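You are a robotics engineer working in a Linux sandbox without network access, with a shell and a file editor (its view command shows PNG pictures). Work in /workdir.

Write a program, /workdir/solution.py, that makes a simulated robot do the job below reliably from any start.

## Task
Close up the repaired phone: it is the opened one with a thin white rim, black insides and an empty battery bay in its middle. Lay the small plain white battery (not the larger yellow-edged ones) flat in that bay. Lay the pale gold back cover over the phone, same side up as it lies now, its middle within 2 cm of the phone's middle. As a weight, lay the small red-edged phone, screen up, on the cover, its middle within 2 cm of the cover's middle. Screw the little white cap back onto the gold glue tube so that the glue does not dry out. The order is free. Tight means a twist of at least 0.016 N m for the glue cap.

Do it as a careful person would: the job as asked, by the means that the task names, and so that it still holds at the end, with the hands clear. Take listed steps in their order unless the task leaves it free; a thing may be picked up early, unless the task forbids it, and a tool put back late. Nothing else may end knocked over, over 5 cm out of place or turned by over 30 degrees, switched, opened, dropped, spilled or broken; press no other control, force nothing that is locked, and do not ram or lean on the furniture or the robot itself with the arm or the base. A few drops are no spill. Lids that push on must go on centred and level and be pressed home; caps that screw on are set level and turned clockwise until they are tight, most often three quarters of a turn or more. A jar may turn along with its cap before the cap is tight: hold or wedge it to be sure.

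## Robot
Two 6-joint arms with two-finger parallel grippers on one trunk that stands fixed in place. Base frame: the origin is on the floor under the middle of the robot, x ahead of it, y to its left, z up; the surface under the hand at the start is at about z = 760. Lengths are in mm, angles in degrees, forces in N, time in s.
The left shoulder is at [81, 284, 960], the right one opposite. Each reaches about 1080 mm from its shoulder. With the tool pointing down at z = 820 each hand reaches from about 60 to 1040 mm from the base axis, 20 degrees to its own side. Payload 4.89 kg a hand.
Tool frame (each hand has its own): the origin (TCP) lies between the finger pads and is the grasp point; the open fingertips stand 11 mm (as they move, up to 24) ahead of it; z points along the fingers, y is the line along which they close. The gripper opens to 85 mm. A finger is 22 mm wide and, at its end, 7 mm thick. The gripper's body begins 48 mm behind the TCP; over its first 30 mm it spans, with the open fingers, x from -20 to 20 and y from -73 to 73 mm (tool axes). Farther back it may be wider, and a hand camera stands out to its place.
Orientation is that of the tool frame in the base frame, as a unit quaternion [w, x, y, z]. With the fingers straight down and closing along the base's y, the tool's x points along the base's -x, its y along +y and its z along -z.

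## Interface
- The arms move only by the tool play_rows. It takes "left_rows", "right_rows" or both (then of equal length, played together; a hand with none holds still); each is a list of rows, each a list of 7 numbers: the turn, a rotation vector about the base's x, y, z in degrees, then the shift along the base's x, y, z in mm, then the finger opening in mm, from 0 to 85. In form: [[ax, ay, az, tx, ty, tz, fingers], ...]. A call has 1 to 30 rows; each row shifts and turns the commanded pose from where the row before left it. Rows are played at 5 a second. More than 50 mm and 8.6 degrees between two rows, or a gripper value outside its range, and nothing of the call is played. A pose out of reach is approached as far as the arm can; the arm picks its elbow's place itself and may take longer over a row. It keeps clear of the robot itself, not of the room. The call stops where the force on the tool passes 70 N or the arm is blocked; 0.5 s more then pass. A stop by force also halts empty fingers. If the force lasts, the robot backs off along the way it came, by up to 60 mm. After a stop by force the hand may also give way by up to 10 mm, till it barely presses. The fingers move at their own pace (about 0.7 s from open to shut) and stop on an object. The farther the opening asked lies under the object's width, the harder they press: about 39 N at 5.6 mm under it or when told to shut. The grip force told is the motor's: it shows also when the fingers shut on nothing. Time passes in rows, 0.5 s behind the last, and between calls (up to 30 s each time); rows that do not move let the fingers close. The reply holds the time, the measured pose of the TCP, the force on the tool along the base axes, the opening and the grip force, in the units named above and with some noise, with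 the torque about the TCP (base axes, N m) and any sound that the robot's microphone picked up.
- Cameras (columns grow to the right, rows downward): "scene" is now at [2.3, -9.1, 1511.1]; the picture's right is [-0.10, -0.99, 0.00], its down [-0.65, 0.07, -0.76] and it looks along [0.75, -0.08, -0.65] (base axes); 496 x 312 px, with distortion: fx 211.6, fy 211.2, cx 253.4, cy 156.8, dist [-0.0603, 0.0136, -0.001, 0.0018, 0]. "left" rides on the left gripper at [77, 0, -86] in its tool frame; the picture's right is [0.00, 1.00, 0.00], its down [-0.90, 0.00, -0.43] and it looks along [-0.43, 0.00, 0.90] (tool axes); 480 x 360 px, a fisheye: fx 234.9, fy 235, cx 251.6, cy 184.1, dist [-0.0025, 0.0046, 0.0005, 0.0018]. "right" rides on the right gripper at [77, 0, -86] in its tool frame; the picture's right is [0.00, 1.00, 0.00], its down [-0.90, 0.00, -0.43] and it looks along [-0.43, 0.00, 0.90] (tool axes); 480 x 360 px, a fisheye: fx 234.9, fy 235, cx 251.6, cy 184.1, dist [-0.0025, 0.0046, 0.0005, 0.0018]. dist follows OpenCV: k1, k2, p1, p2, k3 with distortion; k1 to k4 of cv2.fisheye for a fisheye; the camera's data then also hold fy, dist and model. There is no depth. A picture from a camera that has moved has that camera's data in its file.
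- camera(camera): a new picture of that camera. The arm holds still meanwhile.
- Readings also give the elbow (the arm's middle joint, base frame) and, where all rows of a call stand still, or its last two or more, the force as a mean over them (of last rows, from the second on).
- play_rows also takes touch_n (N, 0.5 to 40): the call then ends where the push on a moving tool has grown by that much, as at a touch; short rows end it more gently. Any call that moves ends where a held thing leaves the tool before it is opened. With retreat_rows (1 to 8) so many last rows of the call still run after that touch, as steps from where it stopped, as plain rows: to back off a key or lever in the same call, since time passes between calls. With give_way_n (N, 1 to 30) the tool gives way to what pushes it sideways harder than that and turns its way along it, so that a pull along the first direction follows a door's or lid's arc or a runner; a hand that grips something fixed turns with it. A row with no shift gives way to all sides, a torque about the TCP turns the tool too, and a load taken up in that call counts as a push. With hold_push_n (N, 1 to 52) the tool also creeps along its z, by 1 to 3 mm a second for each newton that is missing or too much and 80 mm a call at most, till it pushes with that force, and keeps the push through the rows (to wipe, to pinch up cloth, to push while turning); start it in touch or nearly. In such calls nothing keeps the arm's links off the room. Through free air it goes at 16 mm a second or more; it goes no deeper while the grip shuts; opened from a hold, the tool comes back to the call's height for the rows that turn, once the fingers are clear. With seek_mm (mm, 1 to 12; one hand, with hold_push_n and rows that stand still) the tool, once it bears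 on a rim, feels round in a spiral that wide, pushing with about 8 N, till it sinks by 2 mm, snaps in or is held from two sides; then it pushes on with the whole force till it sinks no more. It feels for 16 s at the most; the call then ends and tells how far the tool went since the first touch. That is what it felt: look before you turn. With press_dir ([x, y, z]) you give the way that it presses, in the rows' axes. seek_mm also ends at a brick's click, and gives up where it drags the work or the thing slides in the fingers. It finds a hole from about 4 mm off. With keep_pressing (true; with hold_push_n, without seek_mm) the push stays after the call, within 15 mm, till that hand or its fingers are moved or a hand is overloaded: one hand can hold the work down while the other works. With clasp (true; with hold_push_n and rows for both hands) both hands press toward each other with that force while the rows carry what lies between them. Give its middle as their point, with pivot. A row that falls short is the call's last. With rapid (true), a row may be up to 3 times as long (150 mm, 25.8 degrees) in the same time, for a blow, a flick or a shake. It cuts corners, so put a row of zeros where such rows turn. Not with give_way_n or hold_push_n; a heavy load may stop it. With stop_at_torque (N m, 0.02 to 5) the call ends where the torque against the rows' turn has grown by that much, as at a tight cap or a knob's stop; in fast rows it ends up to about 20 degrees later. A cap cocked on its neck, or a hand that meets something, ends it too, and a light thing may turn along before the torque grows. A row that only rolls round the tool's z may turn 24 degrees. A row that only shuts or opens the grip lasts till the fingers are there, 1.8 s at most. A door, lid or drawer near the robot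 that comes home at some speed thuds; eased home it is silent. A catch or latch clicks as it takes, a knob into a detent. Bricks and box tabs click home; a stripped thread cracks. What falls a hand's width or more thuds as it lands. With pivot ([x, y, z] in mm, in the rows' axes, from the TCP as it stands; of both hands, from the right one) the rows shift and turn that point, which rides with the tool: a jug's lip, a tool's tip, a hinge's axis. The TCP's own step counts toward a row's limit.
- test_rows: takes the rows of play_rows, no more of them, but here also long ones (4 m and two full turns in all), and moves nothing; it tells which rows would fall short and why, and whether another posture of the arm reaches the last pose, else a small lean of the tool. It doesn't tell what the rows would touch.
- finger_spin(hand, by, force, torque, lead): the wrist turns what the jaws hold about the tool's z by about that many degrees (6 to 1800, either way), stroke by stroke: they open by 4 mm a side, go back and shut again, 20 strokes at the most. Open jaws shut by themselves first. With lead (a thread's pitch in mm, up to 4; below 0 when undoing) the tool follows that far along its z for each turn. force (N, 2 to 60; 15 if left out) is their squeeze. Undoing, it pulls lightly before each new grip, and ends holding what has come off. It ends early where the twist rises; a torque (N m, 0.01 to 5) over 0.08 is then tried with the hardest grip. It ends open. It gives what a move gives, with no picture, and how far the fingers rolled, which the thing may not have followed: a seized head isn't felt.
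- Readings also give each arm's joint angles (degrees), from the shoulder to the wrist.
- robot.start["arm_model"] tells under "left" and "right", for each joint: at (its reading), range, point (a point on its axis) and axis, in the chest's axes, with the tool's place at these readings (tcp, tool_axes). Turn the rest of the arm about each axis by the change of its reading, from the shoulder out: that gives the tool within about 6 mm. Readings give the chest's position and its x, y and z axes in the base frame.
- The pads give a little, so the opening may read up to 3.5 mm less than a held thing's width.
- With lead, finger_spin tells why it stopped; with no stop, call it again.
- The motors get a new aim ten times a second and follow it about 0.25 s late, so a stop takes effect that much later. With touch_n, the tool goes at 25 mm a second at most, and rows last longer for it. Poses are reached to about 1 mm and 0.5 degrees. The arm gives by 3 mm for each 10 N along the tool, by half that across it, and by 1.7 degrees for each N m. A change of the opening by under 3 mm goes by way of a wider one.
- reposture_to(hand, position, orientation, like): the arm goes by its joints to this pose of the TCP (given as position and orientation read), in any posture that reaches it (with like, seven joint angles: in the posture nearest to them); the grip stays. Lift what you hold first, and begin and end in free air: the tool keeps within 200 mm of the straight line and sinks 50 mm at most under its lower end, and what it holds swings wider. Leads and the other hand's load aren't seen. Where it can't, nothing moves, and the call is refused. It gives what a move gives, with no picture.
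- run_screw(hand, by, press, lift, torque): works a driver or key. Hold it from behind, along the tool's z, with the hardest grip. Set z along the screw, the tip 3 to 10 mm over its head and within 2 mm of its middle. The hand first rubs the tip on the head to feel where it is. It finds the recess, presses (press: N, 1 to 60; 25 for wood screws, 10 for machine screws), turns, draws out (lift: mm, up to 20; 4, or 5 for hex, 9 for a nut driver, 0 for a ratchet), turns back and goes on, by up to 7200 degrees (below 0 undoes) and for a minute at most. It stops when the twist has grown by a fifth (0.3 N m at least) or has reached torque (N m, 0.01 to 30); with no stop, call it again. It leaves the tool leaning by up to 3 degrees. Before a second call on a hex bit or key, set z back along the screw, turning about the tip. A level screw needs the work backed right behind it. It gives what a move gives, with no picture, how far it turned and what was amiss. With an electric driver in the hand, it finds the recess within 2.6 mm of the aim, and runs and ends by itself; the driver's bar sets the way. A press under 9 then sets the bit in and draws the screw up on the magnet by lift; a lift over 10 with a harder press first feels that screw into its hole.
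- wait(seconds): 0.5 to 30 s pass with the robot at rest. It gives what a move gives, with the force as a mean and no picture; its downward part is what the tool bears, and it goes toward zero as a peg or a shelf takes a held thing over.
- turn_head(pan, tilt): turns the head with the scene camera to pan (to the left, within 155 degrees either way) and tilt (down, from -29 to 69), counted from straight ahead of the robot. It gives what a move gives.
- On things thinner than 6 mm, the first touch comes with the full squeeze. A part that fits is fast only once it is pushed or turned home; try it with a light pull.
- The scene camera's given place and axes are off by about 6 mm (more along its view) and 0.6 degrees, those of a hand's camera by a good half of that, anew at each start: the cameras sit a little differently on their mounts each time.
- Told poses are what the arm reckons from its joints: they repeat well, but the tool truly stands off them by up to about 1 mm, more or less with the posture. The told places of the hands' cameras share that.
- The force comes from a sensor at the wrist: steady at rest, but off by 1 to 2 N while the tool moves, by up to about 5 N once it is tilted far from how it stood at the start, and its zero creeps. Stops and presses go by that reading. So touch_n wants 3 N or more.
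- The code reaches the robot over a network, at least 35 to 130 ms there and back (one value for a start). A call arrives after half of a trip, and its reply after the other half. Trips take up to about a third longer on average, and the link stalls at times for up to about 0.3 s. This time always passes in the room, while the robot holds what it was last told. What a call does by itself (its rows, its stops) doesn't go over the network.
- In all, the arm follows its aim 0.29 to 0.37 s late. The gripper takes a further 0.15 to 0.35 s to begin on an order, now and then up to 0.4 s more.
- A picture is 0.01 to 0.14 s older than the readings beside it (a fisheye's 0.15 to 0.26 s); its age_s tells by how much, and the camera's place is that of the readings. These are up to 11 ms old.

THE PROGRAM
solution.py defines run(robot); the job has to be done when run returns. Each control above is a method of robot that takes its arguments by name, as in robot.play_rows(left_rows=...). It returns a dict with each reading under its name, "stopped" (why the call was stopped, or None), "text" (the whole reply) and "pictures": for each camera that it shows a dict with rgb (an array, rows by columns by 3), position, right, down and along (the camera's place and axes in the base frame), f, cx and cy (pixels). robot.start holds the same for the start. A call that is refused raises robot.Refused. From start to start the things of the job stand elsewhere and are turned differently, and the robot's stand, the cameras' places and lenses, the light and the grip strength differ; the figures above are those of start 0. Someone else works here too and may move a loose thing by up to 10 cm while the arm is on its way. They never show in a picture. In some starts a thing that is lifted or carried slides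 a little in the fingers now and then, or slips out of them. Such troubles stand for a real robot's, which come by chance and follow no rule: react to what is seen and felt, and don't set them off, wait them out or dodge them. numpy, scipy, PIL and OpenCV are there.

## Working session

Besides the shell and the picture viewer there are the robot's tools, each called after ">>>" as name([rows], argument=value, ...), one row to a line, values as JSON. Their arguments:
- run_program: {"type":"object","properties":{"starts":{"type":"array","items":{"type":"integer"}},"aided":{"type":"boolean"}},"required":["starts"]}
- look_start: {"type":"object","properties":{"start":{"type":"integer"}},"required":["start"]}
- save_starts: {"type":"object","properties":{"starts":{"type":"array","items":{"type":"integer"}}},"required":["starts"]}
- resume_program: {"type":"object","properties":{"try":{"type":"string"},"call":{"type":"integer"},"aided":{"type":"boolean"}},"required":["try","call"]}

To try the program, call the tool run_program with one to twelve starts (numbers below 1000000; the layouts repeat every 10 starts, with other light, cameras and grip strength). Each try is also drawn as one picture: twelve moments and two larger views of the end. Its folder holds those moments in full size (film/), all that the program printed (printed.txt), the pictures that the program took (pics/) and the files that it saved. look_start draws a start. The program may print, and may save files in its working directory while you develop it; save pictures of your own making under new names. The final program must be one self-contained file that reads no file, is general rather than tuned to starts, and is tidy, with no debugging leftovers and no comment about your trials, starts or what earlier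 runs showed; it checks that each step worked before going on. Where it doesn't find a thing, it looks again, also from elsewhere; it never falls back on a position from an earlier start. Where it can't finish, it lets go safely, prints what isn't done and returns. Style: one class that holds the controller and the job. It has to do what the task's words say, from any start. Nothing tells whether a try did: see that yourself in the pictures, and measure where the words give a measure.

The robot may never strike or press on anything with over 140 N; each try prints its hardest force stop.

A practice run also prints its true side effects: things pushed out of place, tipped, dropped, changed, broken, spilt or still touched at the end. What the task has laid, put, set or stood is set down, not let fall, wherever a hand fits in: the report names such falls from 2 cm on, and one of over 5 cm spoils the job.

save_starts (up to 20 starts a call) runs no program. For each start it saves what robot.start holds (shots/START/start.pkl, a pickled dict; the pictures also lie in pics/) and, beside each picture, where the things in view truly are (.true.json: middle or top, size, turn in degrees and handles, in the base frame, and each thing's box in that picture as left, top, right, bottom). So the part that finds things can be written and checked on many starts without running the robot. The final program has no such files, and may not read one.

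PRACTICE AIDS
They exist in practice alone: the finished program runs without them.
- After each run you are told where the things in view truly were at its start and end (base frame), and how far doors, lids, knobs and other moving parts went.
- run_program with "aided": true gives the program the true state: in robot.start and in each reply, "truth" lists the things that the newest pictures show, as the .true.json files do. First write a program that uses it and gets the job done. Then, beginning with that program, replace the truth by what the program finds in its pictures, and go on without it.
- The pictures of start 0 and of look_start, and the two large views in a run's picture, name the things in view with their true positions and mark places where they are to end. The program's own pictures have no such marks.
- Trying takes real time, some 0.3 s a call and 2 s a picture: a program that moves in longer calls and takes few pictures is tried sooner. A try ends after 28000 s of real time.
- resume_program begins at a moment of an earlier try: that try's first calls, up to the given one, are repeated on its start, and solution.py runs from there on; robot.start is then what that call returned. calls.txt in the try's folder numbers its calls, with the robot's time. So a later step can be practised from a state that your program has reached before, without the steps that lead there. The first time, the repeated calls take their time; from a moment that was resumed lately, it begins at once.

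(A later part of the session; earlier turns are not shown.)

```bash
cd /workdir && wc -l src/p1.py src/p2.py && cat src/p1.py
```

```text
  613 src/p1.py
  958 src/p2.py
 1571 total
"""Close up the repaired phone and screw the cap back onto the glue tube.

Lengths are in mm and angles in degrees. A pose is a 4 x 4 matrix in the base frame. A thing's own
frame has its origin under its middle, x along its length and z up as it normally lies.
"""
from collections import Counter, namedtuple
from itertools import product
from operator import itemgetter

import cv2
import numpy as np
from scipy.optimize import least_squares
from scipy.spatial.transform import Rotation

AHEAD, UP = np.array([1.0, 0.0, 0.0]), np.array([0.0, 0.0, 1.0])
CAMERA_AT, CAMERA_ALONG = np.array([77.0, 0.0, -86.0]), np.array([-0.43, 0.0, 0.903])  # in the tool frame
SCORE = itemgetter(0)  # of a pair of a score and what has earned it


# ---------------------------------------------------------------------------------------- poses

def pose(at=(0, 0, 0), yaw=0.0, pitch=0.0, roll=0.0):
    out = np.eye(4)
    out[:3, :3] = Rotation.from_euler('ZYX', [yaw, pitch, roll], degrees=True).as_matrix()
    out[:3, 3] = at
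    return out


def downward(at, yaw=0.0, pitch=0.0):
    """A tool pose with the fingers down. At yaw 0 the camera is on the robot's side."""
    return pose(at, yaw, 180.0 + pitch)


def shifted(frame, by):
    return pose(by) @ frame


def apply(frame, points):
    return np.asarray(points, float) @ frame[:3, :3].T + frame[:3, 3]


def relative(frame, other):
    return np.linalg.inv(frame) @ other


def heading(vector):
    return float(np.degrees(np.arctan2(vector[1], vector[0])))


def wrap(angle):
    return (angle + 180.0) % 360.0 - 180.0


def angle_between(a, b):
    return float(np.degrees(np.arccos(np.clip(np.dot(a, b), -1.0, 1.0))))


def tilt(frame):
    return angle_between(frame[:3, 2], UP)


def apart(a, b):
    """Level distance between the origins of two poses."""
    return float(np.linalg.norm(a[:2, 3] - b[:2, 3]))


def levelled(frame):
    return pose(frame[:3, 3], heading(frame[:3, 0]))


def unit(vectors):
    return vectors / (np.linalg.norm(vectors, axis=-1, keepdims=True) + 1e-9)


def fingertip(opening):
    """How far the fingertips stand ahead of the TCP: they swing on links of 57 mm."""
    return np.sqrt(57.0 ** 2 - (opening / 2 - 6.0) ** 2) - 33.0


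# --------------------------------------------------------------------- what the things look like

# Colour classes as ranges of lightness, red less green, and green less blue (see colour_map).
COLOURS = {
    'white': ((125, 999), (-8, 11), (-12, 6)),
    'beige': ((85, 999), (0, 22), (5, 25)),
    'pale': ((85, 999), (-4, 22), (-4, 25)),
    'dark': ((0, 100), (-12, 24), (-16, 20)),
    'grey': ((0, 999), (-10, 22), (-14, 18)),
    'gold': ((45, 999), (3, 70), (22, 115)),
    'blue': ((20, 150), (-14, 24), (-60, -7)),
    'reddish': ((20, 999), (24, 999), (-60, 110)),
    'red': ((30, 999), (85, 999), (-45, 15)),
}

# How red, green and blue change across an edge, outward. ANY stands for an unknown background.
ANY = (0.0, 0.0, 0.0)
LIGHTER, DARKER = (0.58, 0.58, 0.58), (-0.58, -0.58, -0.58)
YELLOWER, BLUER = (0.5, 0.3, -0.8), (-0.5, -0.3, 0.8)
REDDER, PALER = (0.82, -0.41, -0.41), (0.3, 0.5, 0.8)

# An edge point shows while the cosine between its `facing` and the way to the camera is in range.
ALWAYS, FACING, SQUARELY, GRAZING, AVERTED = (-2, 2), (0, 2), (0.45, 2), (-0.1, 0.1), (-2, 0)

# lies: the ways in which it can rest, each as its pose on a surface and the colour zones on show;
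# hollow: the middle, the half sizes and the depth of a recess in its top; sway: how far it may be
# turned out of such a way of resting, about its axes.
Thing = namedtuple('Thing', 'name size lies edges hollow sway', defaults=[((0, 0), (0, 0), 0), (10, 10, 10)])


def zone(colour, z, *boxes):
    """Sample points of one colour, in boxes (x0, x1, y0, y1) at height z."""
    def spread(low, high):
        return np.linspace(low, high, int(min(5, 1 + (high - low) // 3)))
    return colour, np.array([(x, y, z) for x0, x1, y0, y1 in boxes
                             for x in spread(x0, x1) for y in spread(y0, y1)], float)


def frame_boxes(x, y):
    return (-x, x, y, y), (-x, x, -y, -y), (x, x, -y, y), (-x, -x, -y, y)


def edge_rows(points, tangent, outward, facing, shown, change):
    """Edge points, one row each: place, tangent, outward, facing, range shown, colour change, reach."""
    parts = (points, tangent, outward, facing, shown, change, [np.inf])
    return np.hstack([np.broadcast_to(p, (len(points), np.shape(p)[-1])) for p in parts])


def faint(edges):
    """Edges beside a stronger one: they are sought only once the pose is nearly known."""
    return np.column_stack([edges[:, :-1], np.full(len(edges), 1.5)])


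def line(a, b, change, shown=ALWAYS, facing=None):
    """An edge from a to b; outward is to the right of that way."""
    a, b = np.array(a, float), np.array(b, float)
    count = max(3, int(np.linalg.norm(b - a) / 2.5))
    along = unit(b - a)
    outward = unit(np.cross(along, UP))
    points = a + np.outer((np.arange(count) + 0.5) / count, b - a)
    return edge_rows(points, along, outward, outward if facing is None else facing, shown, change)


def box(x0, x1, y0, y1, z, change, shown=ALWAYS, corner=1.0):
    c = corner
    return np.vstack([line((x0 + c, y0, z), (x1 - c, y0, z), change, shown),
                      line((x1, y0 + c, z), (x1, y1 - c, z), change, shown),
                      line((x1 - c, y1, z), (x0 + c, y1, z), change, shown),
                      line((x0, y1 - c, z), (x0, y0 + c, z), change, shown)])


def spokes(axis, count):
    first = unit(np.cross(axis, (0.0, 1.0, 0.0)))
    turn = np.arange(count)[:, None] * 2 * np.pi / count
    return np.cos(turn) * first + np.sin(turn) * np.cross(axis, first)


def ring(centre, radius, change, shown=ALWAYS, facing=None, count=24):
    """A level round edge; outward is away from its middle."""
    out = spokes(UP, count)
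    return edge_rows(centre + radius * out, np.cross(UP, out), out, out if facing is None else facing,
                     shown, change)


def band(centre, radius, change, axis):
    """The border of a band round a cylinder; outward is along the axis."""
    out = spokes(axis, 32)
    return edge_rows(centre + radius * out, np.cross(axis, out), axis, out, SQUARELY, change)


def flanks(a, b, radius_a, radius_b, change):
    """The outline of a cone between two points of its axis. Radii along x, y and z make an end oval."""
    a, b = np.array(a, float), np.array(b, float)
    out = spokes(unit(b - a), 32)
    ends = [centre + radius * unit(radius * out) for centre, radius in ((a, radius_a), (b, radius_b))]
    along = unit(ends[1] - ends[0])
    facing = unit(out - along * np.sum(out * along, axis=1, keepdims=True))
    shares = np.linspace(0, 1, max(3, int(np.linalg.norm(b - a) / 2)))
    return np.vstack([edge_rows(ends[0] + s * (ends[1] - ends[0]), along, out, facing, GRAZING, change)
                      for s in shares])


def rolled(roll):
    """A way for the tube to rest on the cloth when it has rolled onto its side or its back."""
    pitch = np.interp(abs(roll), (65, 125, 163), (5, -3, -8))
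    rest = pose((0, 0, 8.6 + 0.4 * pitch), 0, pitch, roll) @ pose((0, 0, -9))
    side, top = np.sin(np.radians(roll)), np.cos(np.radians(roll))
    return rest, [
        zone('blue', 9 + 8 * top, (23, 23, 8 * side - 3, 8 * side + 3)),
        zone('gold', 5 + 4 * min(0, top), (-20, -6, 11 * side, 11 * side)),
        zone('gold', 8 + 8 * min(0, top), (0, 16, 10 * side, 10 * side)),
        zone('grey', 9, (34, 37, 0, 0)),
        *(('vivid', apply(np.linalg.inv(rest), zone('vivid', 0, (-30, 30, y, y))[1])) for y in (-22, 22)),
        *([zone('blue', 1, (-34.5, -34.5, -9, 9))] if abs(roll) > 150 else [])]


BATTERY = Thing('battery', (64, 58, 4), [(pose(), [
    zone('white', 4, (-27, 22, -24, 24)),
    zone('gold', 4, (29.5, 29.5, -14, 25)),
    zone('white', 4, (-28, -28, -25, 25), (-28, 22, -25, -25), (-28, 22, 25, 25)),
    zone('edge', 4, *frame_boxes(32, 29)),
])], np.vstack([
    box(-32, 31.6, -28.8, 28.8, 4, ANY, AVERTED), box(-32, 31.4, -28.8, 28.8, 0, ANY, FACING),
    line((27.7, -26, 4), (27.7, 26, 4), YELLOWER),
]))

COVER = Thing('back cover', (140, 73, 6), [(pose(), [
    zone('pale', 1, (-30, 16, -26, 26)),
    zone('dark', 1, (-55.5, -55.5, -16, 16)),
    zone('beige', 1, (24, 50, -27, 27), (-47, -39, -27, 27), (62, 62, -8, 27)),
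    zone('edge', 6, *frame_boxes(70, 36.5)),
])], np.vstack([
    box(-70, 70, -36.5, 36.5, 3, ANY, FACING, 9), faint(box(-70, 70, -36.5, 36.5, 6, ANY, AVERTED, 9)),
    box(-67.7, 67.7, -34.2, 34.2, 2.5, DARKER, (-2, -0.14), 9), box(-59.4, -52, -21.4, 21.4, 1, LIGHTER),
    ring((58.5, -19.5, 1), 4, ANY, count=12),
]), ((0, 0), (67.7, 34.2), 5))

RED_PHONE = Thing('red phone', (114, 62, 10), [(pose(), [
    zone('grey', 10, (-48, 48, -23, 23)),
    zone('dark', 10, *frame_boxes(50, 24.5)),
    zone('reddish', 10, *frame_boxes(57, 31)),
    zone('edge', 10, *frame_boxes(55, 29)),
])], np.vstack([
    box(-55, 55, -29, 29, 10, REDDER), faint(box(-43.5, 47, -25.3, 25.3, 10, DARKER)),
    faint(line((49.6, -5, 10), (49.6, 5, 10), LIGHTER)), faint(line((51.8, -5, 10), (51.8, 5, 10), DARKER)),
]))

OPENED_PHONE = Thing('opened phone', (148, 75, 7), [(pose(), [
    zone('grey', 7, (-48, 4, 0, 18)),
    zone('dark', 7, (19, 31, -28, 28), (36, 56, -26, -13), (36, 48, 13, 28)),
    zone('beige', 7, (42, 48, -2, 4)),
    zone('dark', 7, (-68, -57, -25, 2)),
    zone('edge', 7, *frame_boxes(72, 35.5)),
])], np.vstack([
    line((18, -35.3, 7), (64, -35.3, 7), LIGHTER), line((64, 35.3, 7), (18, 35.3, 7), LIGHTER),
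    line((-66, -35.3, 7), (-54, -35.3, 7), LIGHTER), line((-54, 35.3, 7), (-66, 35.3, 7), LIGHTER),
    line((72, -27, 7), (72, 27, 7), LIGHTER), line((-52.5, -33, 7), (-52.5, 33, 7), LIGHTER),
    box(-68, -57, 7.5, 22.5, 7, DARKER), ring((45, 0.7, 7), 8, DARKER, count=12),
]), ((-18.8, -1), (34, 32), 3))

TUBE = Thing('glue tube', (94, 24, 18), [(pose(), [
    zone('blue', 2.5, (-34.5, -34.5, -9, 9)),
    zone('white', 1.5, (-43, -43, -9, 9)),
    zone('gold', 5, (-27, -27, -9, 9)),
    zone('pale', 15, (-10, 14, -5.5, -5.5), (-10, 14, 5.5, 5.5)),
    zone('blue', 16.5, (23, 23, -5, 5)),
]), *map(rolled, (65, 125, 163, 180, -163, -125, -65))], np.vstack([
    line((-46.7, 12, 1), (-46.7, -12, 1), ANY), line((-39.1, -11, 1), (-39.1, 11, 1), DARKER),
    line((-46, -13.4, 1), (-32, -13, 1), ANY), line((-32, 13, 1), (-46, 13.4, 1), ANY),
    line((-30.2, -9, 3.3), (-30.2, 9, 3.3), YELLOWER, SQUARELY, UP),
    line((-30.2, -9, 0), (-30.2, 9, 0), YELLOWER, SQUARELY, -UP),
    line((-23.8, -6, 6.6), (-23.8, 6, 6.6), PALER, SQUARELY, UP),
    line((-5, 7.6, 12.8), (16, 7, 14.3), PALER, SQUARELY, (0, 0.5, 0.87)),
    line((16, -7, 14.3), (-5, -7.6, 12.8), PALER, SQUARELY, (0, -0.5, 0.87)),
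    band((20.4, 0, 9), 8.8, BLUER, AHEAD), band((25.7, 0, 9), 8.8, YELLOWER, AHEAD),
    flanks((-28, 0, 3), (-9, 0, 6.6), (0, 12.6, 2.7), (0, 11.5, 5.6), ANY),
    flanks((-7, 0, 6.9), (11, 0, 8.7), (0, 11.4, 5.9), (0, 10.3, 8.2), ANY),
    flanks((13, 0, 8.8), (25, 0, 9), (0, 10.2, 8.4), 9.2, ANY), flanks((31, 0, 9), (34, 0, 9), 3.1, 3.1, LIGHTER),
]), sway=(25, 10, 10))

# The tube's shoulder and neck as seen from its tip. The origin is where the cap's rim comes to rest.
NOZZLE = Thing('nozzle', (19, 19, 17), [], np.vstack([
    ring((0, 0, -3.7), 9.1, ANY, count=32),
    ring((0, 0, 0.5), 3.2, LIGHTER, FACING), ring((0, 0, 4), 3.2, LIGHTER, AVERTED),
]))

CAP = Thing('glue cap', (12, 12, 21), [(pose(), [
    zone('white', 21, (-1.5, 1.5, -1.5, 1.5)),
    zone('vivid', 21, *frame_boxes(21, 21)),
    zone('edge', 21, *frame_boxes(4.2, 4.2)),
]), (pose((-10, 0, 6), pitch=93.4), [
    ('white', np.array([(-4, y, z) for y in (-1.5, 1.5) for z in (3, 8, 13, 18)], float)),
    ('vivid', np.array([(0, y, z) for y in (-11, 11) for z in (0, 7, 14, 21)], float)),
    ('vivid', np.array([(0, y, z) for y in (-4, 0, 4) for z in (-7, 28)], float)),
    ('edge', np.array([(0, y, z) for y in (-5.5, 5.5) for z in (3, 8, 13, 18)], float)),
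])], np.vstack([
    ring((0, 0, 21), 4.2, DARKER, SQUARELY, UP), ring((0, 0, 21), 4.2, ANY, FACING),
    ring((0, 0, 0), 6, ANY, FACING),
    flanks((0, 0, 1), (0, 0, 8), 6, 5.7, ANY), flanks((0, 0, 13), (0, 0, 20), 4.6, 4.2, ANY),
]), sway=(1, 1, 1))

# The cap on the tube: its colours from the side, and its edges and the shoulder's as seen from its tip.
CAP_ON_TUBE = CAP._replace(
    lies=[(pose(), [zone('pale', z, (-2.5, 2.5, -2.5, 2.5)) for z in (3, 11, 19)])],
    edges=np.vstack([ring((0, 0, -3.7), 9.1, ANY, count=32), ring((0, 0, 0), 6, ANY, FACING),
                     ring((0, 0, 21), 4.5, DARKER)]))


# ------------------------------------------------------------------------------------- pictures

# rgb and colour: the picture; eye: the camera's true pose; lens: focal lengths, centre, distortion;
# tool: the pose of the hand that carries the camera.
View = namedtuple('View', 'rgb colour eye lens tool opening')


def colour_map(rgb):
    total = rgb.sum(axis=2) + 30.0
    return np.dstack([rgb.mean(axis=2), 300 * (rgb[..., 0] - rgb[..., 1]) / total,
                      300 * (rgb[..., 1] - rgb[..., 2]) / total])


def make_view(picture, tool, opening):
    eye = np.eye(4)
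    axes = np.array([picture['right'], picture['down'], picture['along']], float).T
    eye[:3, :3] = Rotation.from_matrix(axes).as_matrix()
    eye[:3, 3] = picture['position']
    lens = (np.array([picture['f'], picture['fy']]), np.array([picture['cx'], picture['cy']]),
            np.r_[np.asarray(picture['dist'], float)[3::-1], 1.0])
    rgb = cv2.GaussianBlur(np.asarray(picture['rgb'], np.float32), (0, 0), 0.6)
    return View(rgb, colour_map(rgb), eye, lens, tool, opening)


def nudge(six):
    """The pose for a shift and a rotation vector."""
    out = np.eye(4)
    out[:3, :3] = Rotation.from_rotvec(six[3:6], degrees=True).as_matrix()
    out[:3, 3] = six[:3]
    return out


def project(view, points):
    focal, centre, bend = view.lens
    q = (points - view.eye[:3, 3]) @ view.eye[:3, :3]
    off = np.hypot(q[..., 0], q[..., 1]) + 1e-9
    angle = np.arctan2(off, q[..., 2])
    return q[..., :2] * (angle * np.polyval(bend, angle ** 2) / off)[..., None] * focal + centre


def on_level(view, pixels, z):
    """Where the rays through these pixels meet the height z."""
    focal, centre, bend = view.lens
    flat = (pixels - centre) / focal
    angle = bent = np.linalg.norm(flat, axis=-1, keepdims=True)
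    for _ in range(5):
        angle = bent / np.polyval(bend, angle ** 2)
    rays = np.concatenate([unit(flat) * np.sin(angle), np.cos(angle)], axis=-1) @ view.eye[:3, :3].T
    return view.eye[:3, 3] + rays * ((z - view.eye[2, 3]) / rays[..., 2:])


def sample(image, pixels):
    grid = np.asarray(pixels, np.float32)
    grid = grid if grid.ndim == 3 else grid[None]
    out = cv2.remap(image, grid[..., 0], grid[..., 1], cv2.INTER_LINEAR, borderMode=cv2.BORDER_REPLICATE)
    return out if np.ndim(pixels) == 3 else out[0]


def in_sight(view, points, covers=()):
    """Which points are in the picture and hidden neither by the hand nor by (thing, pose) covers."""
    pixels = project(view, points)
    rows, columns = view.rgb.shape[:2]
    seen = ((pixels > 3) & (pixels < (columns - 4, rows - 4))).all(axis=-1)
    seen &= np.linalg.norm(pixels - view.lens[1], axis=-1) < 0.99 * view.lens[0][0]

    def crossings(frame, axis, value):
        back = np.linalg.inv(frame)
        eye, local = apply(back, view.eye[:3, 3]), apply(back, points)
        share = (value - eye[axis]) / (local[..., axis] - eye[axis] + 1e-9)
        return eye + share[..., None] * (local - eye), (share > 0) & (share < 1)

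    for x in (11.0, -11.0):
        hit, before = crossings(view.tool, 0, x)
        finger = (hit[..., 2] < fingertip(view.opening) + 1) & (np.abs(hit[..., 1]) > view.opening / 2 + 0.5)
        seen &= ~(before & (finger | (hit[..., 2] < -48)))
    for thing, frame in covers:
        for z in (0.0, thing.size[2]):
            hit, before = crossings(frame, 2, z)
            seen &= ~(before & (np.abs(hit[..., :2]) < np.array(thing.size[:2]) / 2 + 2).all(axis=-1))
    return seen


def plan_grid(centre, z, reach, step):
    """A square of points at height z; rows run along the base's x and columns along its y."""
    span = np.arange(-reach, reach + step / 2, step)
    x, y = np.meshgrid(centre[0] + span, centre[1] + span, indexing='ij')
    return np.dstack([x, y, np.full_like(x, z)])


def likeness(colour, name):
    """How well pixels of a colour map fit a colour class, from 0 to 1."""
    if name == 'vivid':
        return 1.0 - likeness(colour, 'grey')
    low, high = np.array(COLOURS[name], np.float32).T
    beyond = np.maximum(0, np.maximum(low - colour, colour - high)) / np.float32((25, 5, 4))
    return np.exp(-0.5 * np.sum(beyond ** 2, axis=-1))


def edge_map(rgb):
    """Edge strength from 0 to 1 in a plan of 2 mm to the pixel."""
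    slope = np.hypot(cv2.Sobel(rgb, -1, 1, 0), cv2.Sobel(rgb, -1, 0, 1)).max(axis=2) / 8
    return np.clip(cv2.dilate(slope, np.ones((2, 2))) / (0.12 * (rgb.max(axis=2) + 40)), 0, 1)


def search(view, thing, lie, level, centre, reach, count):
    """The poses on `level` at which the colour zones of one way of resting fit best, with their scores."""
    step, rest, maps, rows, found = 2.0, lie[0], [], [], []
    margin = int((np.hypot(*thing.size[:2]) / 2 + 25) / step)
    zones = [(name, apply(rest, points)) for name, points in lie[1]]
    for name, points in zones:
        grid = plan_grid(centre, level + points[:, 2].mean(), reach + margin * step, step)
        pixels = project(view, grid)
        fitness = (edge_map(sample(view.rgb, pixels)) if name == 'edge'
                   else likeness(sample(view.colour, pixels), name))
        maps.append(np.where(in_sight(view, grid), fitness, 0.3).astype(np.float32).ravel())
    seeds = np.zeros(grid.shape[:2], bool)
    stride = 1 if thing.size[1] < 30 else 2
    seeds[margin:-margin:stride, margin:-margin:stride] = True
    seeds = np.flatnonzero(seeds & in_sight(view, grid))
    for yaw in range(0, 360, 6):
        places, score = seeds, np.ones(len(seeds))
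        for (_, points), fitness in zip(zones, maps):
            cells = np.rint(apply(pose(yaw=yaw), points)[:, :2] / step).astype(int)
            share = fitness[places[:, None] + cells @ (len(grid), 1)].mean(axis=1)
            places, score = places[share > 0.15], (score * share)[share > 0.15]
        rows.append(np.column_stack([score ** (1 / len(zones)), grid.reshape(-1, 3)[places, :2],
                                     np.full(len(score), yaw)]))
    rows = np.vstack(rows)
    while len(found) < count and rows[:, 0].max(initial=0) > 0.35:
        best = rows[rows[:, 0].argmax()]
        offsets = np.column_stack([rows[:, :3] - best[:3], wrap(rows[:, 3] - best[3])])
        near = np.hypot(offsets[:, 1], offsets[:, 2]) <= max(15, thing.size[1] / 3)
        alike = near & (np.abs(offsets[:, 3]) <= 40)
        score, x, y, yaw = best + offsets[alike & (offsets[:, 0] > -0.02)].mean(axis=0)
        found.append((score, pose((x, y, level), yaw) @ rest))
        rows = rows[~(near if thing is CAP else alike)]
    return found


def lie_of(thing, frame):
    """The way of resting that is nearest to a pose: its pose on a surface and its colour zones."""
    return max(thing.lies, key=lambda lie: lie[0][2, :3] @ frame[2, :3])


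def zone_score(view, thing, frame, covers=()):
    """How well the colours at a pose are the thing's, from 0 to 1."""
    shares = []
    for name, points in lie_of(thing, frame)[1]:
        points = apply(frame, points)
        seen = in_sight(view, points, covers)
        if name != 'edge' and seen.mean() > 0.4:
            shares.append(likeness(sample(view.colour, project(view, points[seen])), name).mean())
    return float(np.prod(shares) ** (1 / len(shares))) if shares else 0.8


def find_edges(view, edges, frame, covers, reach):
    """Look across each visible model edge for the real one, up to `reach` mm away.

    Gives the model points, their normals and targets in the picture, and the edges' strengths.
    """
    points = apply(frame, edges[:, 0:3])
    tangent, outward, facing = (edges[:, i:i + 3] @ frame[:3, :3].T for i in (3, 6, 9))
    cosine = np.sum(unit(view.eye[:3, 3] - points) * facing, axis=1)
    keep = (cosine >= edges[:, 12]) & (cosine < edges[:, 13]) & (reach <= edges[:, 17])
    keep &= in_sight(view, points, covers)
    if not keep.any():
        return np.zeros((0, 3)), np.zeros((0, 2)), np.zeros((0, 2)), np.zeros(0)
    points, tangent, outward, change = points[keep], tangent[keep], outward[keep], edges[keep, 14:17]
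    pixels = project(view, points)
    along = unit(project(view, points + 0.1 * tangent) - pixels)
    normal = along[:, ::-1] * (1, -1)
    normal *= np.sign(np.sum(normal * (project(view, points + 0.1 * outward) - pixels), axis=1))[:, None]
    width = max(1.5, reach * view.lens[0][0] / np.linalg.norm(points - view.eye[:3, 3], axis=1).mean())
    steps = np.arange(-np.ceil(2 * width) - 3, np.ceil(2 * width) + 4) / 2
    across = pixels[:, None] + steps[None, :, None] * normal[:, None]
    profile = sum(sample(view.rgb, across + k * along[:, None]) for k in (-1, 0, 1)) / 3
    slope, steps = profile[:, 4:] - profile[:, :-4], steps[2:-2]
    slope /= profile.max(axis=(1, 2))[:, None, None] + 40
    response = np.where(change.any(axis=1)[:, None], np.einsum('nsc,nc->ns', slope, change),
                        np.linalg.norm(slope, axis=2))
    before, middle, after = response[:, :-2], response[:, 1:-1], response[:, 2:]
    peaks = np.where((middle >= before) & (middle > after), np.maximum(middle, 0), 0)
    i, k = np.arange(len(points)), (peaks * np.exp(-(steps[1:-1] / width) ** 2)).argmax(axis=1)
    bend = np.minimum(before[i, k] + after[i, k] - 2 * middle[i, k], -1e-6)
    offset = steps[1:-1][k] + np.clip(0.25 * (before[i, k] - after[i, k]) / bend, -0.25, 0.25)
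    return edges[keep, 0:3], normal, pixels + offset[:, None] * normal, peaks[i, k]


def fit(views, thing, guess, slack, covers=(), reach=6.0):
    """Fit a thing's edges to pictures. Gives its pose and the share of its edges that were met.

    `slack` tells how far the guess may be off: three shifts and three turns, in the thing's axes.
    """
    slack, six = np.asarray(slack, float), np.zeros(6)

    def misses(values):
        frame = guess @ nudge(values)
        return np.concatenate([np.sum((project(view, apply(frame, points)) - target) * normal, axis=1)
                               for view, (points, normal, target, _) in zip(views, matches)])

    for within in (reach, reach, 0.6 * reach, 0.4 * reach, 1.2, 1.0):
        matches = [find_edges(view, thing.edges, guess @ nudge(six), covers, within) for view in views]
        strength = np.concatenate([match[3] for match in matches])
        if len(strength) < 12:
            continue
        for _ in range(3):
            miss = misses(six)
            slopes = np.column_stack([(misses(six + 0.01 * axis) - miss) / 0.01 for axis in np.eye(6)])
            weight = np.clip(strength / 0.1, 0, 1) / (1 + (miss / (0.5 * within)) ** 2)
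            normal_matrix = slopes.T @ (weight[:, None] * slopes) + np.diag(4 / slack ** 2)
            six = six - np.linalg.solve(normal_matrix, slopes.T @ (weight * miss) + 4 * six / slack ** 2)
    met = (np.abs(misses(six)) < 0.9) & (strength > 0.03)
    return guess @ nudge(six), met.sum() / max(len(met), 24)


def fit_about(views, thing, guess, slack, spread, covers=()):
    """Like fit, but also from eight starts that lie `spread` away, for a thing that may have shifted."""
    results = [fit(views, thing, guess @ pose((x, y, 0)), slack, covers, 0.7 * spread)
               for x in (0, -spread, spread) for y in (0, -spread, spread)]
    return max(results, key=lambda result: result[1] - 0.01 * apart(result[0], guess))


FLAT = (8, 8, 0.5, 0.3, 0.3, 8)  # the slack for a thing that lies flat at a known height


def recognise(views, thing, guess, levels, support, covers):
    """How well a thing fits close pictures, from 0 to 1, and its best pose there, near a guess.

    It is sought at the given levels. Where it fits about as well lying flat at the height that
    `support` tells for a pose, that is taken.
    """
    def rated(frame, met):
        points = apply(frame, thing.edges[:, :3])
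        shown = np.mean([in_sight(view, points, covers).mean() for view in views])
        colours = np.mean([zone_score(view, thing, frame, covers) for view in views])
        return met * colours * min(1.0, shown / 0.6) * (points[:, 2].min() > min(levels) - 7), frame

    def loose(start):
        slack = (8, 8, 8, *thing.sway)
        return rated(*fit(views, thing, fit(views[:1], thing, start, slack, covers)[0], slack, covers))

    def flat(start):
        rest = lie_of(thing, start)[0]
        ground = start @ np.linalg.inv(rest)
        ground = pose((*ground[:2, 3], support(start)), heading(ground[:3, 0]))
        frame, met = fit(views, thing, ground @ rest, FLAT, covers, 3.0)
        return rated(levelled(frame @ np.linalg.inv(rest)) @ rest, met)

    starts = [start for lie, level in product(thing.lies, levels)
              for _, start in search(views[0], thing, lie, level, guess[:3, 3], 110, 3)]
    score, frame = max(map(loose, [guess] + starts), key=SCORE)
    flat_score, flat_frame = max(flat(frame), flat(guess), key=SCORE)
    return (flat_score, flat_frame) if flat_score > 0.85 * score else (score, frame)


def cloth_border(view, centre, bearing):
    """The red cloth's straight border at a bearing from a spot: a pose whose x points off it, or None."""
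    grid = apply(pose(centre, bearing), plan_grid((360, 0), 0, 300, 2.0))
    seen, colour = in_sight(view, grid), sample(view.colour, project(view, grid))
    red = seen & (likeness(colour, 'red') > 0.5)
    red &= colour[..., 0] > 0.65 * colour[red, 0].sum() / max(1, red.sum())  # not the curtain's dark hem
    red = cv2.morphologyEx(red.astype(np.uint8), cv2.MORPH_OPEN, np.ones((5, 5)))
    last, columns = len(red) - 1 - red[::-1].argmax(axis=0), np.arange(len(red))
    ends = grid[last, columns][red.any(axis=0) & seen[np.minimum(last + 8, len(red) - 1), columns]]

    def support(border):
        return np.sum(np.exp(-((ends - border[:3, 3]) @ border[:3, 0] / 4) ** 2))

    borders = [pose(end, bearing + turn) for end in ends[::5] for turn in range(-35, 36)]
    return max((border for border in borders if support(border) > 50), key=support, default=None)


def cloth_matches(views, centre, level, within):
    """Pixels that show the same spot of the patterned cloth: rows of view, view, pixel, pixel."""
    grid, half, rows = plan_grid(centre, level, 220, 1.0), 12, []
    plans = [np.ascontiguousarray(sample(view.colour, project(view, grid))[..., 1:]) for view in views]
    wide = half + within
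    free = [cv2.erode(in_sight(view, grid).astype(np.uint8), np.ones((2 * wide + 5,) * 2), borderValue=0)
            for view in views]
    for i, plan in enumerate(plans[:-1]):
        vivid = cv2.blur(np.abs(plan).sum(axis=2), (2 * half + 1,) * 2) > 70
        corners = cv2.goodFeaturesToTrack(plan[..., 0].copy(), 150, 0.02, 12, mask=free[i] & vivid, blockSize=11)
        for c, r in [] if corners is None else corners[:, 0].astype(int):
            patch = plan[r - half:r + half + 1, c - half:c + half + 1]
            for j in (j for j in range(i + 1, len(views)) if free[j][r, c]):
                window = plans[j][r - wide:r + wide + 1, c - wide:c + wide + 1]
                score = cv2.matchTemplate(window, patch, cv2.TM_CCOEFF_NORMED)
                a, b = np.unravel_index(score.argmax(), score.shape)
                if score[a, b] < 0.93 or min(a, b) == 0 or max(a, b) == 2 * within:
                    continue
                s = score[a - 1:a + 2, b - 1:b + 2].astype(float)
                mixed = (s[2, 2] + s[0, 0] - s[0, 2] - s[2, 0]) / 4
                bend = [[s[2, 1] + s[0, 1] - 2 * s[1, 1], mixed], [mixed, s[1, 2] + s[1, 0] - 2 * s[1, 1]]]
                fine = np.linalg.pinv(bend) @ [(s[2, 1] - s[0, 1]) / 2, (s[1, 2] - s[1, 0]) / 2]
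                moved = grid[r, c] + (a - within - fine[0], b - within - fine[1], 0)
                rows.append((i, j, *project(views[i], grid[r, c]), *project(views[j], moved)))
    return np.array(rows).reshape(-1, 6)


def calibrate(views, centre, level, slack):
    """How a hand camera truly sits on its mount, and the table's height, from views of the cloth.

    `slack` tells how far the camera's three shifts and three turns and the height may be off. Gives
    the correction to the camera's pose, the height, and how many matches agree with them.
    """
    def corrected(shares):
        return [view._replace(eye=view.eye @ nudge(shares * slack)) for view in views]

    def height(shares):
        return level + shares[6] * slack[6]

    def misses(shares):
        spots = np.zeros((2, len(rows), 3))
        for i, view in enumerate(corrected(shares)):
            for end in (0, 1):
                mine = rows[:, end] == i
                spots[end, mine] = on_level(view, rows[mine, 2 + 2 * end:4 + 2 * end], height(shares))
        return np.r_[(spots[0] - spots[1])[:, :2].ravel(), shares]

    seven = np.zeros(7)
    for within in (16, 4):
        rows = cloth_matches(corrected(seven), centre, height(seven), within)
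        seven = least_squares(misses, seven, loss='soft_l1').x
        seven = least_squares(misses, seven, loss='cauchy', f_scale=0.4).x
    agreed = int(np.sum(np.abs(misses(seven)[:-7]).reshape(-1, 2).max(axis=1, initial=0) < 0.6))
    return nudge(seven * slack), height(seven), agreed
```

```bash
cd /workdir && cat dev/build.sh && cat dev/wrap.py && ls && ls dev
```

```text
#!/bin/bash
# build.sh final | dev [extra.py]
cd /workdir
if [ "$1" = final ]; then cat src/p1.py src/p2.py > solution.py; else cat src/p1.py src/p2.py dev/wrap.py $2 > solution.py; fi
python3 -c "import ast;ast.parse(open('solution.py').read())" && wc -l solution.py


# ======== DEV WRAPPER
import pickle, time, traceback
np.set_printoptions(precision=1, suppress=True, linewidth=200)
DBG = []
def dbg(*a):
    DBG.append(' '.join(str(x) for x in a))
def short(f):
    r = Rotation.from_matrix(f[:3, :3]).as_euler('ZYX', degrees=True)
    return np.r_[f[:3, 3], r]
class Proxy:
    def __init__(s, robot):
        s.r = robot; s.start = robot.start; s.Refused = robot.Refused; s.log = [('start', {}, robot.start)]
    def __getattr__(s, name):
        f = getattr(s.r, name)
        def g(**kw):
            try: rep = f(**kw)
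            except s.Refused as e:
                s.log.append((name, kw, str(e))); raise
            s.log.append((name, kw, rep))
            if 'leant' in rep.get('text', '') or 'struck' in rep.get('text', ''): dbg('  LEANT', [l for l in rep['text'].split('\n') if 'leant' in l or 'struck' in l])
            if rep.get('stopped') and 'as much as was asked' not in rep['stopped']: dbg(f'  [{len(s.log)-1}] t={rep.get("t")} {name}: {rep["stopped"][:90]}', rep.get('fingers rolled', ''))
            return rep
        return g
def trace(name, show):
    f = globals()[name]
    def g(*a, **k):
        out = f(*a, **k); dbg(show(out, *a, **k)); return out
    globals()[name] = g
def tracem(name, show):
    f = getattr(Job, name)
    def g(self, *a, **k):
        try: out = f(self, *a, **k)
        except Trouble as t:
            dbg(f'[{len(self.robot.log)-1}] {name} TROUBLE {t}'); raise
        dbg(f'[{len(self.robot.log)-1}]', show(self, out, *a, **k)); return out
    setattr(Job, name, g)
trace('recognise', lambda o, v, th, *a: f'  recognise {th.name} {o[0]:.2f} {short(o[1])}')
trace('calibrate', lambda o, *a: f'  calibrate {short(o[0])} {o[1]:.1f} {o[2]}')
_fit = fit
def fit(views, thing, guess, slack, covers=(), reach=6.0):
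    out = _fit(views, thing, guess, slack, covers, reach)
    import sys
    who = sys._getframe(1).f_code.co_name
    if who not in ('loose', 'flat', 'is_capped', 'recognise', 'candidates', '<genexpr>', '<listcomp>', 'fit_about'): dbg(f'  fit in {who} {thing.name} met {out[1]:.2f} d={short(relative(guess, out[0]))}')
    return out
trace('fit_about', lambda o, v, th, g, *a: f'  about {th.name} met {o[1]:.2f} d={short(relative(g, o[0]))}')
tracem('find_borders', lambda s, o: f'borders {short(s.mat_edge)[:4]} {short(s.curtain)[:4]} {short(s.table_edge)[:4]}')
tracem('pick', lambda s, o, h, th, f, g: f'picked {th.name} {h} {short(g.tool)} open {s.readings[h+"_opening"]} F {s.readings[h+"_gripper_force"]} tool {short(s.tool(h))}')
tracem('lower', lambda s, o, h, d, *a: f'lower {d:.1f} {o} z={s.tool(h)[2,3]:.1f} tips={s.tool(h)[2,3]-fingertip(s.readings[h+"_opening"]):.1f} F={s.readings[h+"_force"]}')
tracem('set_down', lambda s, o, h, g: f'set down goal {short(g)}')
tracem('survey', lambda s, o: 'survey ' + ' '.join(f'{k}{short(v)[:4]}' for k, v in s.places.items()))
tracem('feel_table', lambda s, o, *a: f'table felt {o:.1f}')
tracem('find_neck', lambda s, o, *a: f'neck {o[:3,3]}')
def run(robot):
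    p = Proxy(robot); t = time.process_time()
    job = Job(p)
    try:
        if 'SETUP' in globals(): SETUP(job)
        else: job.run()
    except Exception:
        print(traceback.format_exc()[-900:])
    print(f'calls {len(p.log)} t {job.readings["t"]} cpu {time.process_time()-t:.0f}')
    open('dbg.txt', 'w').write('\n'.join(DBG) + '\n')
    if not globals().get('REPLAY'): pickle.dump(p.log, open('log.pkl', 'wb'))
tracem('feel_down', lambda s, o, h, th, f, g: f'rise {o[1]:.1f} least {s.least_rise(th, f @ g.tool, g):.1f} opening {g.opening}')
tracem('push_battery', lambda s, o, *a: f'pushed {np.array(a)}')
_survey = Job.survey
def survey(s):
    _survey(s); pickle.dump({k: (m, s.table, 0) for k, m in s.mount.items()}, open('cal.pkl', 'wb')); return True
Job.survey = survey
dev
pics
runs
shots
solution.py
src
start0
b1.txt
base.py
bench.py
build.sh
c004.pkl
cal.pkl
cal.py
cals.pkl
captop.pkl
col.py
cs.py
e.py
e1.py
e2.py
e3.py
e4.py
e5.py
e6.py
ed.py
faults.py
geo.py
lg.py
m_a.png
m_b.png
m_c.png
mont.py
off.py
p1_v1.py
p1_v2.py
p1_v3.py
p1_v4.py
p2_v1.py
p2_v2.py
p2_v3.py
p2_v4.py
rd.py
roll.py
sb.py
show.py
side.pkl
side2.pkl
sum.py
t1.py
t10.py
t11.out
t11.py
t12.py
t13.py
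t14.py
t15.py
t16.py
t17.py
t18.py
t2.py
t3.py
t4.py
t5.py
t6.py
t7.py
t8.py
t9.py
tab.py
tq.sh
tr.py
truth.py
tubes.pkl
tubes.py
v.png
v2.png
wrap.py
x1.py
```

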